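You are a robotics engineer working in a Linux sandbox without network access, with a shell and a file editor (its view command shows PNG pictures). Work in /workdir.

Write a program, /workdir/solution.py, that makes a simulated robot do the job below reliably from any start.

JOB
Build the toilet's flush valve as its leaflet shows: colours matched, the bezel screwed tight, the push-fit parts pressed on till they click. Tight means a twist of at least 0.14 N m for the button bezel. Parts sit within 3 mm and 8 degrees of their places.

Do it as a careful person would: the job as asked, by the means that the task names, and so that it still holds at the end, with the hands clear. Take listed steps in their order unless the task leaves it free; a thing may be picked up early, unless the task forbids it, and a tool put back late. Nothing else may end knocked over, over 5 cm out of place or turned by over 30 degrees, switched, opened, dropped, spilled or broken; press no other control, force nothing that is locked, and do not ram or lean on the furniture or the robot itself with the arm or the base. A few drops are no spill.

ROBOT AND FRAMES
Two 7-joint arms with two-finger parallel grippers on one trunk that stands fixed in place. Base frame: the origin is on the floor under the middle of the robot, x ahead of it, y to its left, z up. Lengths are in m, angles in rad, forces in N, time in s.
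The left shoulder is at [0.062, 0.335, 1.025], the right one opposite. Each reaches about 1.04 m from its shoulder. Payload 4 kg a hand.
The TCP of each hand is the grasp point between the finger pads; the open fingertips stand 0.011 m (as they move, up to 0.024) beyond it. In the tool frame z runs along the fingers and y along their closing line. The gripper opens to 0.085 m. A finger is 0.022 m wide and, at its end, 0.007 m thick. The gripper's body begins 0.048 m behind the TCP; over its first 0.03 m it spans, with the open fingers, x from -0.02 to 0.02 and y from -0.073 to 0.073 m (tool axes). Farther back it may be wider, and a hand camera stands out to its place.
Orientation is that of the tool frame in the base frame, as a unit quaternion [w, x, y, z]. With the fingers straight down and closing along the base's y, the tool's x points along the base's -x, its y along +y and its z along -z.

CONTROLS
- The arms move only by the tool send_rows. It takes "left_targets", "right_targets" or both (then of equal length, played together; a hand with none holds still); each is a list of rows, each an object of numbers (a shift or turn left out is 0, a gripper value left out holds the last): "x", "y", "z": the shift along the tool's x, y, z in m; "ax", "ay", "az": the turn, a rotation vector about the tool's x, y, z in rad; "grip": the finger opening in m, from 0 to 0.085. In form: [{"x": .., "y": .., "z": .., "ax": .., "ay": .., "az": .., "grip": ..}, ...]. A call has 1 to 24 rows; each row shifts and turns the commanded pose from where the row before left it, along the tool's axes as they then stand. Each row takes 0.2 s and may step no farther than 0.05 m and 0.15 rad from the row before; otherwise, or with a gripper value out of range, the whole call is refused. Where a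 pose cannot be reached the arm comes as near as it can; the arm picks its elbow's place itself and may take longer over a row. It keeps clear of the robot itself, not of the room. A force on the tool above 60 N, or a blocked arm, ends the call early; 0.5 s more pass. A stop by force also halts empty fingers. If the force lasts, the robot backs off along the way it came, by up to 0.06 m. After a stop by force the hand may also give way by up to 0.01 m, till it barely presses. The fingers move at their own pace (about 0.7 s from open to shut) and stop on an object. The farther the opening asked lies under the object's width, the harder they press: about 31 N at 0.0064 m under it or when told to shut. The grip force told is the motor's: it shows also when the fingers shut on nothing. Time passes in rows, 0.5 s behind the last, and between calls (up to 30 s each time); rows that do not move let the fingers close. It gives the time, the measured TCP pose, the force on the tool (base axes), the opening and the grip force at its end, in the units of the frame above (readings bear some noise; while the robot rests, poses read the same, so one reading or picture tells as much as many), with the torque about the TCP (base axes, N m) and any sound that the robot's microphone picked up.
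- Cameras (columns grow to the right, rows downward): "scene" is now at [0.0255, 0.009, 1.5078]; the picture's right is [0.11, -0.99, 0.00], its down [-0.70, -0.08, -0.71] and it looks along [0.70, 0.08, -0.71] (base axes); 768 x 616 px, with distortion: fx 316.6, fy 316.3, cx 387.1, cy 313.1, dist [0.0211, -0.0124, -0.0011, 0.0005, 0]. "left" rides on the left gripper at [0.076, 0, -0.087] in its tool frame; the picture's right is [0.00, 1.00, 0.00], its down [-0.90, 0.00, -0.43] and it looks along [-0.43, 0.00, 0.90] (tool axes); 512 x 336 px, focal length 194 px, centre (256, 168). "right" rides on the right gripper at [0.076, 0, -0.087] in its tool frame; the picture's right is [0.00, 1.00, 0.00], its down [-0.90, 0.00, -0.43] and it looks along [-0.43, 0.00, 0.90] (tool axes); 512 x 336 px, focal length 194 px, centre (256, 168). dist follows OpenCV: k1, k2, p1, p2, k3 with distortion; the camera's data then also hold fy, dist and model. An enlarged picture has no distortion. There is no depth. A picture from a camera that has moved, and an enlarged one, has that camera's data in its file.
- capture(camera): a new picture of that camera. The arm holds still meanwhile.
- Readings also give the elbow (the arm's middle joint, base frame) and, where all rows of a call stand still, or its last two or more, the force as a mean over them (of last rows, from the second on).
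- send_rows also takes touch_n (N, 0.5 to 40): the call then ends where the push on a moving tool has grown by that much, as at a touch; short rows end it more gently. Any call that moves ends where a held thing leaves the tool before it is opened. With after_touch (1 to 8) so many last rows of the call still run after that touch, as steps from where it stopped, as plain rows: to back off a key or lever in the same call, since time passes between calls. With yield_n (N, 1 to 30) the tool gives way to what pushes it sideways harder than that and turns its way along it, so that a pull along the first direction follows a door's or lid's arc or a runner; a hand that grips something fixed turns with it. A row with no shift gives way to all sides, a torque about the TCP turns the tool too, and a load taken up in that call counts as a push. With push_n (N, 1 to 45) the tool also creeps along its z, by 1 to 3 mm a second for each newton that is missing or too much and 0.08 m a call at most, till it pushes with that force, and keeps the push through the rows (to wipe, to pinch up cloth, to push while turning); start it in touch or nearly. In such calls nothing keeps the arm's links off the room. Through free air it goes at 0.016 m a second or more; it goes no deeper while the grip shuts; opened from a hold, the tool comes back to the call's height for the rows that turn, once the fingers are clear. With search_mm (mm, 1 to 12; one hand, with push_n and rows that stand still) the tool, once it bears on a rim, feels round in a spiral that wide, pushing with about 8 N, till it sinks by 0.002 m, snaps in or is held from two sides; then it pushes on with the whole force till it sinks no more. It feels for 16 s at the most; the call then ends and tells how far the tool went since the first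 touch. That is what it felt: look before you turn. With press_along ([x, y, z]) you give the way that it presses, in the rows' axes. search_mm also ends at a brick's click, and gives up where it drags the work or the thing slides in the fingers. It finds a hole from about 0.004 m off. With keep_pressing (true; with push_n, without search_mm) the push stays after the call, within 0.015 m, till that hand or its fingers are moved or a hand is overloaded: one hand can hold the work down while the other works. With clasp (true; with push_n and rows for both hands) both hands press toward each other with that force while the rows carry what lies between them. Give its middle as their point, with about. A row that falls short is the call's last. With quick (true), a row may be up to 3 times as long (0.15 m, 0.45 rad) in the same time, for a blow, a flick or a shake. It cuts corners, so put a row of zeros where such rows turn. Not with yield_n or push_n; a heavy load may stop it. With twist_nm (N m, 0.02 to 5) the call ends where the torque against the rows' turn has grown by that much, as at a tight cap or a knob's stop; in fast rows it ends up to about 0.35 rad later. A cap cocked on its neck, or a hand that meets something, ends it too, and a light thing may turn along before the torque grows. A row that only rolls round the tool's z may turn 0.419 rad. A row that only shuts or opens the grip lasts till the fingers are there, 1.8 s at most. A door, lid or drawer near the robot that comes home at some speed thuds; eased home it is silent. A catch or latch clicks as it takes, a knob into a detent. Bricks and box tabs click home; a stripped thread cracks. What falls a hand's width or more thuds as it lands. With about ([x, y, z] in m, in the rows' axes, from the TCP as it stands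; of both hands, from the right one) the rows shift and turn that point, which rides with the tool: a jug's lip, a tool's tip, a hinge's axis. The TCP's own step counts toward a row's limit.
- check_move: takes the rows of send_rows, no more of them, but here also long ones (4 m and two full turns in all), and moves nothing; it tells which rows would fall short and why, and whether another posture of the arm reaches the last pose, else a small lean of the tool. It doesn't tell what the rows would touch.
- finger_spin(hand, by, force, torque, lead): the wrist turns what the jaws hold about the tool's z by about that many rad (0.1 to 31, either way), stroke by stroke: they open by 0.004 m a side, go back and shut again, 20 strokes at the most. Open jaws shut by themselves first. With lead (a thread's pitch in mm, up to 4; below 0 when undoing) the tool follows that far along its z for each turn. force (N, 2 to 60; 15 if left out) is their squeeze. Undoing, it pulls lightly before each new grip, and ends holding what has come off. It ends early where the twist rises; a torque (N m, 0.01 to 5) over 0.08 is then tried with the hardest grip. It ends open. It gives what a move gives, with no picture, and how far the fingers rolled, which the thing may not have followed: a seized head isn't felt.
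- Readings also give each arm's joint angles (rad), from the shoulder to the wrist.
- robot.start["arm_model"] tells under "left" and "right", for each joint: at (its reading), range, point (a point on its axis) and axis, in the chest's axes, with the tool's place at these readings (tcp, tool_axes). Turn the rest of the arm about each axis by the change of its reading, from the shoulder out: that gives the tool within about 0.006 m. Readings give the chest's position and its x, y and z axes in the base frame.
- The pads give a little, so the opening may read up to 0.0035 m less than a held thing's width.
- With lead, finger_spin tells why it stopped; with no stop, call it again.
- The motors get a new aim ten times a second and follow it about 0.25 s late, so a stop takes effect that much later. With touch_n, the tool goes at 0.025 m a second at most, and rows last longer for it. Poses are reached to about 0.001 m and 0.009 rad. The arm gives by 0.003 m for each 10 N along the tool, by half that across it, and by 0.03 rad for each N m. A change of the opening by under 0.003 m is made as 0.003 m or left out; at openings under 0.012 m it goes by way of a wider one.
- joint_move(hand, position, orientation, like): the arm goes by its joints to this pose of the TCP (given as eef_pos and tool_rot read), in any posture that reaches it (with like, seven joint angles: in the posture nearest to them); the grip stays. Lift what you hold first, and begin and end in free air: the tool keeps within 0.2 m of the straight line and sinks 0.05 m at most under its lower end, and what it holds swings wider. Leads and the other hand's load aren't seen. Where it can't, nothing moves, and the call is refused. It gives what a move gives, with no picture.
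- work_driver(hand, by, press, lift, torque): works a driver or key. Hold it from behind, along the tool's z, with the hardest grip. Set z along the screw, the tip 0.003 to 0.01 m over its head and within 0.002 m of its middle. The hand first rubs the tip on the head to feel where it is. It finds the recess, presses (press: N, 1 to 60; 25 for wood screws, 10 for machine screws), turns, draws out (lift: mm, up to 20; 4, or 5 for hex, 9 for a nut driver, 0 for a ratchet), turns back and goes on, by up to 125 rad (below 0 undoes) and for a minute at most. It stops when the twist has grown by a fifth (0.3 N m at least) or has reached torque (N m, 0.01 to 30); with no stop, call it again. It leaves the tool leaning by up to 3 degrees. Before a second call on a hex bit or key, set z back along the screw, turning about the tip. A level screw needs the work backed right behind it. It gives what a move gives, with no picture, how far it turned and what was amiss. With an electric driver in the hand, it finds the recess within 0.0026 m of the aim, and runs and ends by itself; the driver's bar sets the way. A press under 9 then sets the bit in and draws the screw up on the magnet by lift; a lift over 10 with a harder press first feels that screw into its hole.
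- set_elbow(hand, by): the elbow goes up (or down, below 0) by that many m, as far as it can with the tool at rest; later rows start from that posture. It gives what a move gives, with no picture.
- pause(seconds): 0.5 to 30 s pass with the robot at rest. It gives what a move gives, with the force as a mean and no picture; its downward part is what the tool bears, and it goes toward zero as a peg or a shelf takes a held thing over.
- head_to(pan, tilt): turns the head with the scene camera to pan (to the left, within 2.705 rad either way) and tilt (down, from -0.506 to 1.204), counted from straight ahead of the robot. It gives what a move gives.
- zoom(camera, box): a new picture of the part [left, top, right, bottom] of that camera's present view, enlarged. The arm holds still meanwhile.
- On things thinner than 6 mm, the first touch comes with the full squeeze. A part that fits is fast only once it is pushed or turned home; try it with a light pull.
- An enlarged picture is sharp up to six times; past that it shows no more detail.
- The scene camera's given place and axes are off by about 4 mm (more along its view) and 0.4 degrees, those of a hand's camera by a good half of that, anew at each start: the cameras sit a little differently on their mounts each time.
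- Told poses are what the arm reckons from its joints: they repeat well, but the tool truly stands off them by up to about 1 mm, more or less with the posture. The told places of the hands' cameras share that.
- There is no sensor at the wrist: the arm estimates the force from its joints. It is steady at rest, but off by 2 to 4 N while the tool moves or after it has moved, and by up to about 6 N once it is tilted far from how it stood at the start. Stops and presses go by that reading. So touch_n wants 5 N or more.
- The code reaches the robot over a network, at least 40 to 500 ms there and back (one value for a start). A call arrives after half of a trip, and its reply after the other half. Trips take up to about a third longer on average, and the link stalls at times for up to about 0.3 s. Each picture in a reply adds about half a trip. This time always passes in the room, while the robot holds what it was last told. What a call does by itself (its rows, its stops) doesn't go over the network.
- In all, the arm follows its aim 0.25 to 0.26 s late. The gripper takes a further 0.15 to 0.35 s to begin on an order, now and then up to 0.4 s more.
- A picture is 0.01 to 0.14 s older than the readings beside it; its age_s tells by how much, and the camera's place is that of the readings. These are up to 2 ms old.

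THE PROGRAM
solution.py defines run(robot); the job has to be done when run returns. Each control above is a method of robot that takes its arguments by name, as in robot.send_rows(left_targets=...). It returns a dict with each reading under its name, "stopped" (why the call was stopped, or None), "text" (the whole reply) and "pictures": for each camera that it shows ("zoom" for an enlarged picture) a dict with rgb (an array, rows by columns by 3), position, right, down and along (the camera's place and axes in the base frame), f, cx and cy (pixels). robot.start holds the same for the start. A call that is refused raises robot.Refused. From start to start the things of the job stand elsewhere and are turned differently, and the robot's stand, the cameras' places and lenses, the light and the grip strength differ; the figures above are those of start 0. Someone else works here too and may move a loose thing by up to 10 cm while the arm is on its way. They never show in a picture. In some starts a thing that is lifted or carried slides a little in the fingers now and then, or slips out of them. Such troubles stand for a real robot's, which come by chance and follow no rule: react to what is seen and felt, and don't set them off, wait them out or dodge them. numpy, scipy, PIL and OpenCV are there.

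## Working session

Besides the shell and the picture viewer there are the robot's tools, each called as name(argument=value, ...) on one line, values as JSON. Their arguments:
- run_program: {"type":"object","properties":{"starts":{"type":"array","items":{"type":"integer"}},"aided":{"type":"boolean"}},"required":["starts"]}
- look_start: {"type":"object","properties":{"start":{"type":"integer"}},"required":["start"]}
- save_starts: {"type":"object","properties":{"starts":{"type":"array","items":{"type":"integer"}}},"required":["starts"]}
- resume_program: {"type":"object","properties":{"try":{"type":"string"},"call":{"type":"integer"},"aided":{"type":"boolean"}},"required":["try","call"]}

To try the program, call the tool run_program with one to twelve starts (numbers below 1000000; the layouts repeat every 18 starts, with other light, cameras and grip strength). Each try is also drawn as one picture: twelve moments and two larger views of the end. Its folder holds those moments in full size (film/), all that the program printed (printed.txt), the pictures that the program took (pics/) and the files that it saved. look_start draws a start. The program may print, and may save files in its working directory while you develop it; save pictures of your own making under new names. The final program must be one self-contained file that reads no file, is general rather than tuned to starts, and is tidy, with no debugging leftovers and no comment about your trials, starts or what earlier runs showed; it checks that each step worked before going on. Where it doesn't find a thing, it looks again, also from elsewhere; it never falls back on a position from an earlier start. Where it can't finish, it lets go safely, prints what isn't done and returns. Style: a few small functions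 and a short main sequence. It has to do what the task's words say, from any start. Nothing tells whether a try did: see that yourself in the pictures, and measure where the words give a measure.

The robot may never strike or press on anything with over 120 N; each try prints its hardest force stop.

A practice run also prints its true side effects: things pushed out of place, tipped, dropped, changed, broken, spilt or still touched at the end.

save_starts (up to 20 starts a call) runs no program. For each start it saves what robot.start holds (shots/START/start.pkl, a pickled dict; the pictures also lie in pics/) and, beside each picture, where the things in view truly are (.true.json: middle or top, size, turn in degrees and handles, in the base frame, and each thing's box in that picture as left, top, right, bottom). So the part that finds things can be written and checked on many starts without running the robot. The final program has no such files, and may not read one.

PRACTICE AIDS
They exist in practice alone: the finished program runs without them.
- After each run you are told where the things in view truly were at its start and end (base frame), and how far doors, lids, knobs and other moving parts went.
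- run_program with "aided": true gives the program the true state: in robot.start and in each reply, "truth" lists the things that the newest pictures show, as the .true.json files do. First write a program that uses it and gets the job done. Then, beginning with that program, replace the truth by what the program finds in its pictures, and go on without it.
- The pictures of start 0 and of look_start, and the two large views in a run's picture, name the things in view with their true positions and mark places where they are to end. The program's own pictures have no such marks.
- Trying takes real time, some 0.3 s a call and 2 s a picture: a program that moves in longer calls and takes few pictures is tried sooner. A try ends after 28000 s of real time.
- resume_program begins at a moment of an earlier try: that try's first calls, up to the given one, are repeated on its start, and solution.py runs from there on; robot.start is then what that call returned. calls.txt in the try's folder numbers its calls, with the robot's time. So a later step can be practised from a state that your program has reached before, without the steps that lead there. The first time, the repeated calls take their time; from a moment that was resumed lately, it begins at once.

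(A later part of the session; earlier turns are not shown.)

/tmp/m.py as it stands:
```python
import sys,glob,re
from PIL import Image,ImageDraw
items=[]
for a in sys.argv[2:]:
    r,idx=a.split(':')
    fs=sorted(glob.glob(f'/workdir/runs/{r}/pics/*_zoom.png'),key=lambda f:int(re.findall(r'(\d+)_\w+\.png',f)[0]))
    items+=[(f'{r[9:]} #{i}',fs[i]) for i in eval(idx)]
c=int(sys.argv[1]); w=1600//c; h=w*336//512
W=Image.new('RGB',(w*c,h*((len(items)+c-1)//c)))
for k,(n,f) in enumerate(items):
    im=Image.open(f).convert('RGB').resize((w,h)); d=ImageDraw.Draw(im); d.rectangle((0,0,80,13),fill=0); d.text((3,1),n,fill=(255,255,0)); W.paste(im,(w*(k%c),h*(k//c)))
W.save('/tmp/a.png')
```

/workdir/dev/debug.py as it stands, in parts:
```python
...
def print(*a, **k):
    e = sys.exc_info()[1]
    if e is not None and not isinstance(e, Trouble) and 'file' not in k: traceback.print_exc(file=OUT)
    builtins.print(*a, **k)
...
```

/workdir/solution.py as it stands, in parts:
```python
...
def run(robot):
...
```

run_program(starts=[55019,56004,57015,58010,58013])

```text
start 55019: the program ran to its end; ended at 1679 s after 985 calls; force stops 0; side effects: none; picture: runs/084_start55019/film.png
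truly, at the start (base frame, m): flush valve outlet middle [0.638, 0.054, 0.876], turned 98.0 degrees; seal washer middle [0.622, 0.279, 0.843], turned -86.0 degrees; lift piston middle [0.683, 0.36, 0.873], turned -142.0 degrees; blue float middle [0.613, -0.181, 0.854], turned 59.0 degrees; blue push rod middle [0.719, -0.32, 0.852], turned -90.0 degrees; green float middle [0.609, -0.26, 0.847], turned -149.0 degrees; green push rod middle [0.571, -0.311, 0.852], turned -16.0 degrees; valve cage middle [0.712, 0.456, 0.882], turned -86.0 degrees; valve head middle [0.588, 0.449, 0.849], turned 170.0 degrees; button bezel middle [0.609, 0.356, 0.841], turned -76.0 degrees; overflow tube middle [0.699, 0.265, 0.879], turned -92.0 degrees; overflow funnel middle [0.724, -0.198, 0.85], turned -90.0 degrees; float stop middle [0.654, -0.132, 0.834], turned -104.0 degrees; float stop middle [0.674, -0.269, 0.838], turned 117.0 degrees; large flush button middle [0.582, -0.37, 0.842], turned -134.0 degrees; small flush button middle [0.686, -0.335, 0.842], turned -12.0 degrees
truly, at the end (base frame, m): flush valve outlet middle [0.638, 0.054, 0.876], turned 98.0 degrees; seal washer middle [0.639, 0.054, 0.86], turned -87.0 degrees; lift piston middle [0.639, 0.054, 0.904], turned 172.0 degrees; blue float middle [0.62, -0.019, 0.88], turned 178.0 degrees; blue push rod middle [0.64, 0.044, 0.976], turned -34.0 degrees; green float middle [0.676, -0.011, 0.873], turned -34.0 degrees; green push rod middle [0.637, 0.066, 0.976], turned -52.0 degrees; valve cage middle [0.638, 0.054, 0.908], turned -112.0 degrees; valve head middle [0.638, 0.054, 0.967], turned 94.0 degrees; button bezel middle [0.638, 0.054, 0.979], turned -108.0 degrees; overflow tube middle [0.627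, 0.133, 0.906], turned -143.0 degrees; overflow funnel middle [0.627, 0.133, 0.959], turned -134.0 degrees; float stop middle [0.676, -0.011, 0.923], turned -113.0 degrees; float stop middle [0.621, -0.019, 0.923], turned 106.0 degrees; large flush button middle [0.64, 0.044, 0.994], turned -6.0 degrees; small flush button middle [0.637, 0.066, 0.994], turned 27.0 degrees
stop of the blue float: it does not show between the fingers
The valve is built.

start 56004: the program ran to its end; ended at 2107 s after 1124 calls; force stops 0; side effects: none; picture: runs/084_start56004/film.png
truly, at the start (base frame, m): flush valve outlet middle [0.658, 0.195, 0.876], turned 16.0 degrees; seal washer middle [0.637, 0.382, 0.843], turned -90.0 degrees; lift piston middle [0.719, 0.47, 0.873], turned -20.0 degrees; blue float middle [0.698, -0.189, 0.854], turned 163.0 degrees; blue push rod middle [0.594, -0.132, 0.852], turned 132.0 degrees; green float middle [0.695, -0.033, 0.843], turned -99.0 degrees; green push rod middle [0.696, -0.314, 0.852], turned 92.0 degrees; valve cage middle [0.738, 0.552, 0.882], turned -90.0 degrees; valve head middle [0.636, 0.552, 0.849], turned -90.0 degrees; button bezel middle [0.637, 0.467, 0.841], turned -90.0 degrees; overflow tube middle [0.722, 0.356, 0.846], turned 92.0 degrees; overflow funnel middle [0.724, -0.098, 0.85], turned -90.0 degrees; float stop middle [0.67, -0.084, 0.838], turned 95.0 degrees; float stop middle [0.596, -0.035, 0.834], turned 88.0 degrees; large flush button middle [0.667, -0.277, 0.842], turned -127.0 degrees; small flush button middle [0.578, -0.2, 0.842], turned -79.0 degrees
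truly, at the end (base frame, m): flush valve outlet middle [0.658, 0.195, 0.876], turned 16.0 degrees; seal washer middle [0.658, 0.195, 0.86], turned -132.0 degrees; lift piston middle [0.658, 0.196, 0.904], turned -24.0 degrees; blue float middle [0.583, 0.202, 0.88], turned -137.0 degrees; blue push rod middle [0.648, 0.193, 0.976], turned 122.0 degrees; green float middle [0.599, 0.15, 0.873], turned -124.0 degrees; green push rod middle [0.672, 0.199, 0.976], turned 151.0 degrees; valve cage middle [0.658, 0.195, 0.908], turned -98.0 degrees; valve head middle [0.658, 0.196, 0.967], turned 12.0 degrees; button bezel middle [0.658, 0.196, 0.979], turned -83.0 degrees; overflow tube middle [0.735, 0.217, 0.906], turned 107.0 degrees; overflow funnel middle [0.735, 0.217, 0.959], turned -26.0 degrees; float stop middle [0.583, 0.203, 0.923], turned 103.0 degrees; float stop middle [0.598, 0.149, 0.923], turned 61.0 degrees; large flush button middle [0.648, 0.193, 0.994], turned -31.0 degrees; small flush button middle [0.672, 0.199, 0.994], turned -43.0 degrees
small button: it is not where it was seen
The valve is built.

start 57015: the program ran to its end; ended at 1406 s after 843 calls; force stops 0; side effects: none; picture: runs/084_start57015/film.png
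truly, at the start (base frame, m): flush valve outlet middle [0.603, 0.029, 0.876], turned 73.0 degrees; seal washer middle [0.572, 0.279, 0.843], turned -89.0 degrees; lift piston middle [0.674, 0.365, 0.873], turned -89.0 degrees; blue float middle [0.596, -0.268, 0.854], turned 12.0 degrees; blue push rod middle [0.689, -0.273, 0.852], turned -118.0 degrees; green float middle [0.609, -0.2, 0.847], turned -90.0 degrees; green push rod middle [0.544, -0.38, 0.852], turned 107.0 degrees; valve cage middle [0.685, 0.438, 0.86], turned 45.0 degrees; valve head middle [0.571, 0.449, 0.849], turned -89.0 degrees; button bezel middle [0.563, 0.367, 0.841], turned 87.0 degrees; overflow tube middle [0.674, 0.28, 0.879], turned -89.0 degrees; overflow funnel middle [0.672, -0.22, 0.85], turned -28.0 degrees; float stop middle [0.552, -0.215, 0.838], turned -90.0 degrees; float stop middle [0.589, -0.131, 0.834], turned 116.0 degrees; large flush button middle [0.675, -0.399, 0.842], turned -79.0 degrees; small flush button middle [0.611, -0.375, 0.842], turned -114.0 degrees
truly, at the end (base frame, m): flush valve outlet middle [0.603, 0.029, 0.876], turned 72.0 degrees; seal washer middle [0.603, 0.029, 0.86], turned -109.0 degrees; lift piston middle [0.603, 0.029, 0.904], turned -168.0 degrees; blue float middle [0.556, -0.029, 0.88], turned 33.0 degrees; blue push rod middle [0.599, 0.019, 0.976], turned -62.0 degrees; green float middle [0.608, -0.046, 0.873], turned -131.0 degrees; green push rod middle [0.606, 0.042, 0.976], turned -100.0 degrees; valve cage middle [0.603, 0.029, 0.908], turned 69.0 degrees; valve head middle [0.603, 0.029, 0.967], turned 71.0 degrees; button bezel middle [0.603, 0.029, 0.979], turned 22.0 degrees; overflow tube middle [0.628,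 0.105, 0.906], turned 143.0 degrees; overflow funnel middle [0.628, 0.105, 0.959], turned -47.0 degrees; float stop middle [0.555, -0.029, 0.923], turned -78.0 degrees; float stop middle [0.608, -0.046, 0.923], turned -101.0 degrees; large flush button middle [0.599, 0.019, 0.994], turned 23.0 degrees; small flush button middle [0.606, 0.042, 0.994], turned -1.0 degrees
The valve is built.

start 58010: the program ran to its end; ended at 1359 s after 876 calls; force stops 0; side effects: none; picture: runs/084_start58010/film.png
truly, at the start (base frame, m): flush valve outlet middle [0.678, -0.08, 0.876], turned 127.0 degrees; seal washer middle [0.599, 0.166, 0.843], turned -96.0 degrees; lift piston middle [0.709, 0.241, 0.873], turned -96.0 degrees; blue float middle [0.716, -0.376, 0.854], turned -18.0 degrees; blue push rod middle [0.75, -0.483, 0.852], turned -33.0 degrees; green float middle [0.653, -0.321, 0.847], turned -10.0 degrees; green push rod middle [0.746, -0.423, 0.852], turned 156.0 degrees; valve cage middle [0.718, 0.325, 0.882], turned -96.0 degrees; valve head middle [0.616, 0.336, 0.849], turned -96.0 degrees; button bezel middle [0.608, 0.251, 0.841], turned -96.0 degrees; overflow tube middle [0.677, 0.146, 0.879], turned -39.0 degrees; overflow funnel middle [0.724, -0.298, 0.85], turned -90.0 degrees; float stop middle [0.71, -0.245, 0.834], turned 37.0 degrees; float stop middle [0.601, -0.247, 0.834], turned 157.0 degrees; large flush button middle [0.607, -0.473, 0.842], turned 165.0 degrees; small flush button middle [0.676, -0.505, 0.842], turned 167.0 degrees
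truly, at the end (base frame, m): flush valve outlet middle [0.679, -0.08, 0.876], turned 126.0 degrees; seal washer middle [0.679, -0.081, 0.86], turned -128.0 degrees; lift piston middle [0.679, -0.08, 0.904], turned -174.0 degrees; blue float middle [0.697, -0.153, 0.88], turned 91.0 degrees; blue push rod middle [0.685, -0.089, 0.976], turned -18.0 degrees; green float middle [0.743, -0.12, 0.873], turned 131.0 degrees; green push rod middle [0.672, -0.069, 0.976], turned 161.0 degrees; valve cage middle [0.679, -0.08, 0.908], turned -143.0 degrees; valve head middle [0.679, -0.08, 0.967], turned 124.0 degrees; button bezel middle [0.679, -0.08, 0.979], turned -144.0 degrees; overflow tube middle [0.631, -0.016, 0.906], turned -32.0 degrees; overflow funnel middle [0.631, -0.016, 0.959], turned -115.0 degrees; float stop middle [0.698, -0.153, 0.923], turned 22.0 degrees; float stop middle [0.743, -0.12, 0.923], turned 133.0 degrees; large flush button middle [0.685, -0.089, 0.994], turned -99.0 degrees; small flush button middle [0.672, -0.069, 0.994], turned -161.0 degrees
The valve is built.

start 58013: the program ran to its end; ended at 1891 s after 889 calls; force stops 0; side effects: none; picture: runs/084_start58013/film.png
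truly, at the start (base frame, m): flush valve outlet middle [0.704, 0.047, 0.876], turned 99.0 degrees; seal washer middle [0.612, 0.272, 0.843], turned -84.0 degrees; lift piston middle [0.706, 0.367, 0.873], turned -84.0 degrees; blue float middle [0.716, -0.241, 0.854], turned 84.0 degrees; blue push rod middle [0.593, -0.372, 0.852], turned -144.0 degrees; green float middle [0.602, -0.278, 0.847], turned -28.0 degrees; green push rod middle [0.644, -0.375, 0.852], turned 52.0 degrees; valve cage middle [0.677, 0.46, 0.86], turned 67.0 degrees; valve head middle [0.596, 0.441, 0.849], turned -84.0 degrees; button bezel middle [0.621, 0.355, 0.841], turned 171.0 degrees; overflow tube middle [0.737, 0.32, 0.879], turned -163.0 degrees; overflow funnel middle [0.716, -0.134, 0.846], turned 36.0 degrees; float stop middle [0.657, -0.267, 0.838], turned 136.0 degrees; float stop middle [0.607, -0.177, 0.838], turned -125.0 degrees; large flush button middle [0.691, -0.376, 0.842], turned 7.0 degrees; small flush button middle [0.642, -0.409, 0.842], turned -11.0 degrees
truly, at the end (base frame, m): flush valve outlet middle [0.704, 0.047, 0.876], turned 98.0 degrees; seal washer middle [0.705, 0.047, 0.86], turned 172.0 degrees; lift piston middle [0.705, 0.047, 0.904], turned -77.0 degrees; blue float middle [0.687, -0.027, 0.88], turned 82.0 degrees; blue push rod middle [0.706, 0.036, 0.976], turned 154.0 degrees; green float middle [0.742, -0.018, 0.873], turned 59.0 degrees; green push rod middle [0.704, 0.061, 0.976], turned 158.0 degrees; valve cage middle [0.704, 0.047, 0.908], turned 104.0 degrees; valve head middle [0.705, 0.047, 0.967], turned 96.0 degrees; button bezel middle [0.705, 0.047, 0.979], turned 100.0 degrees; overflow tube middle [0.693, 0.126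, 0.906], turned -174.0 degrees; overflow funnel middle [0.693, 0.126, 0.959], turned 96.0 degrees; float stop middle [0.687, -0.026, 0.923], turned -109.0 degrees; float stop middle [0.742, -0.018, 0.923], turned -173.0 degrees; large flush button middle [0.706, 0.036, 0.994], turned 97.0 degrees; small flush button middle [0.704, 0.061, 0.994], turned 149.0 degrees
The valve is built.
```

```bash
cd /workdir && cmp solution.py runs/084_start58013/solution.py && python - <<'E'
import numpy as np,subprocess
K='washer piston bf br gf gr cage head bezel tube funnel sb sg lb smb'.split()
S=dict(washer=(0,0),piston=(0,0),cage=(0,0),head=(0,0),bezel=(0,0),br=(-10.7,0),gr=(13.3,0),lb=(-10.7,0),smb=(13.3,0),bf=(-70,28),gf=(-70,-28),sb=(-70,28),sg=(-70,-28),tube=(80,0),funnel=(80,0))
D={50011:((587,136,179),177,[587,136,587,136,657,107,597,135,658,163,574,136,587,136,587,135,587,135,507,137,507,137,657,107,657,163,597,135,574,136]),
51012:((667,155,28),24,[667,154,667,155,591,147,658,152,618,97,679,161,667,155,667,155,667,155,738,192,738,192,592,147,618,97,658,152,679,161]),
52020:((667,155,28),24,[667,155,666,155,592,147,657,151,619,97,679,161,667,155,666,156,666,156,737,193,737,193,592,147,618,97,657,151,679,161]),
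53014:((619,51,85),81,[618,50,618,51,584,-16,617,41,641,-21,620,66,619,51,618,52,618,52,626,131,626,131,585,-16,640,-21,617,41,620,66]),
54022:((619,51,85),82,[619,52,619,51,585,-16,617,42,641,-21,622,65,619,51,619,51,619,51,626,131,626,131,585,-16,641,-21,617,42,622,65]),
55019:((638,54,98),94,[639,54,639,54,620,-19,640,44,676,-11,637,66,638,54,638,54,638,54,627,133,627,133,621,-19,676,-11,640,44,637,66]),
56004:((658,195,16),12,[658,195,658,196,583,202,648,193,599,150,672,199,658,195,658,196,658,196,735,217,735,217,583,203,598,149,648,193,672,199]),
57015:((603,29,72),71,[603,29,603,29,556,-29,599,19,608,-46,606,42,603,29,603,29,603,29,628,105,628,105,555,-29,608,-46,599,19,606,42]),
58010:((679,-80,126),124,[679,-81,679,-80,697,-153,685,-89,743,-120,672,-69,679,-80,679,-80,679,-80,631,-16,631,-16,698,-153,743,-120,685,-89,672,-69]),
58013:((704,47,98),96,[705,47,705,47,687,-27,706,36,742,-18,704,61,704,47,705,47,705,47,693,126,693,126,687,-26,742,-18,706,36,704,61])}
for s,((x,y,a),h,P) in D.items():
    c,n=np.cos(np.radians(a)),np.sin(np.radians(a))
    e=[np.hypot(px-(x+c*S[k][0]-n*S[k][1]),py-(y+n*S[k][0]+c*S[k][1])) for k,(px,py) in zip(K,np.reshape(P,(-1,2)))]
    print(s,round(max(e),1),h-a,end=' | ')
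L=[l.split() for l in open('runs/084_start55019/calls.txt')]
z=[i for i,l in enumerate(L) if l[3]=='zoom']
k=next(j for j in range(40,len(z)-8) if all(z[j+m+1]-z[j+m]==3 for m in range(7)) and not any(z[j+m+1]-z[j+m]!=3 for m in range(7)) and j>len(z)-70)
print('\nsweep at',k); subprocess.run(['python','/tmp/m.py','4',f'084_start55019:list(range({k}-5,{k}+1))+[{k}+10,{k}+11]'])
E
```

```text
50011 1.1 -2 | 51012 2.1 -4 | 52020 1.4 -4 | 53014 1.8 -4 | 54022 2.0 -3 | 55019 1.4 -4 | 56004 1.3 -4 | 57015 1.3 -1 | 58010 1.2 -2 | 58013 2.0 -2 | 
sweep at 155
```

View /tmp/a.png

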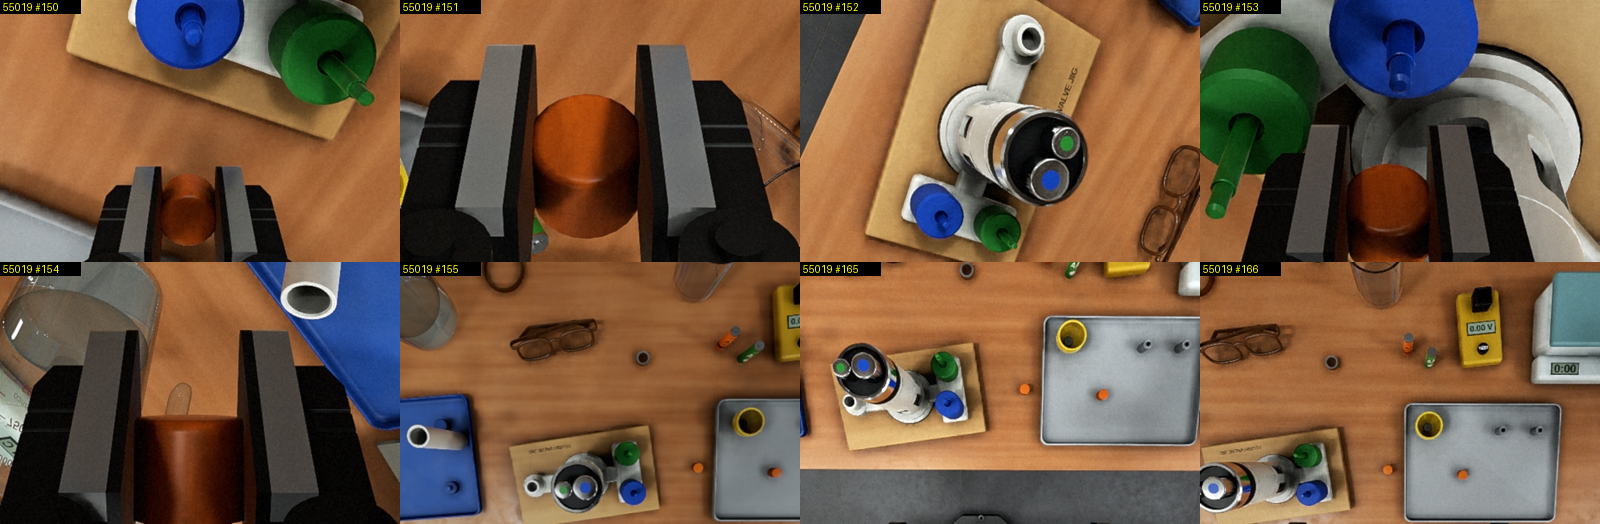

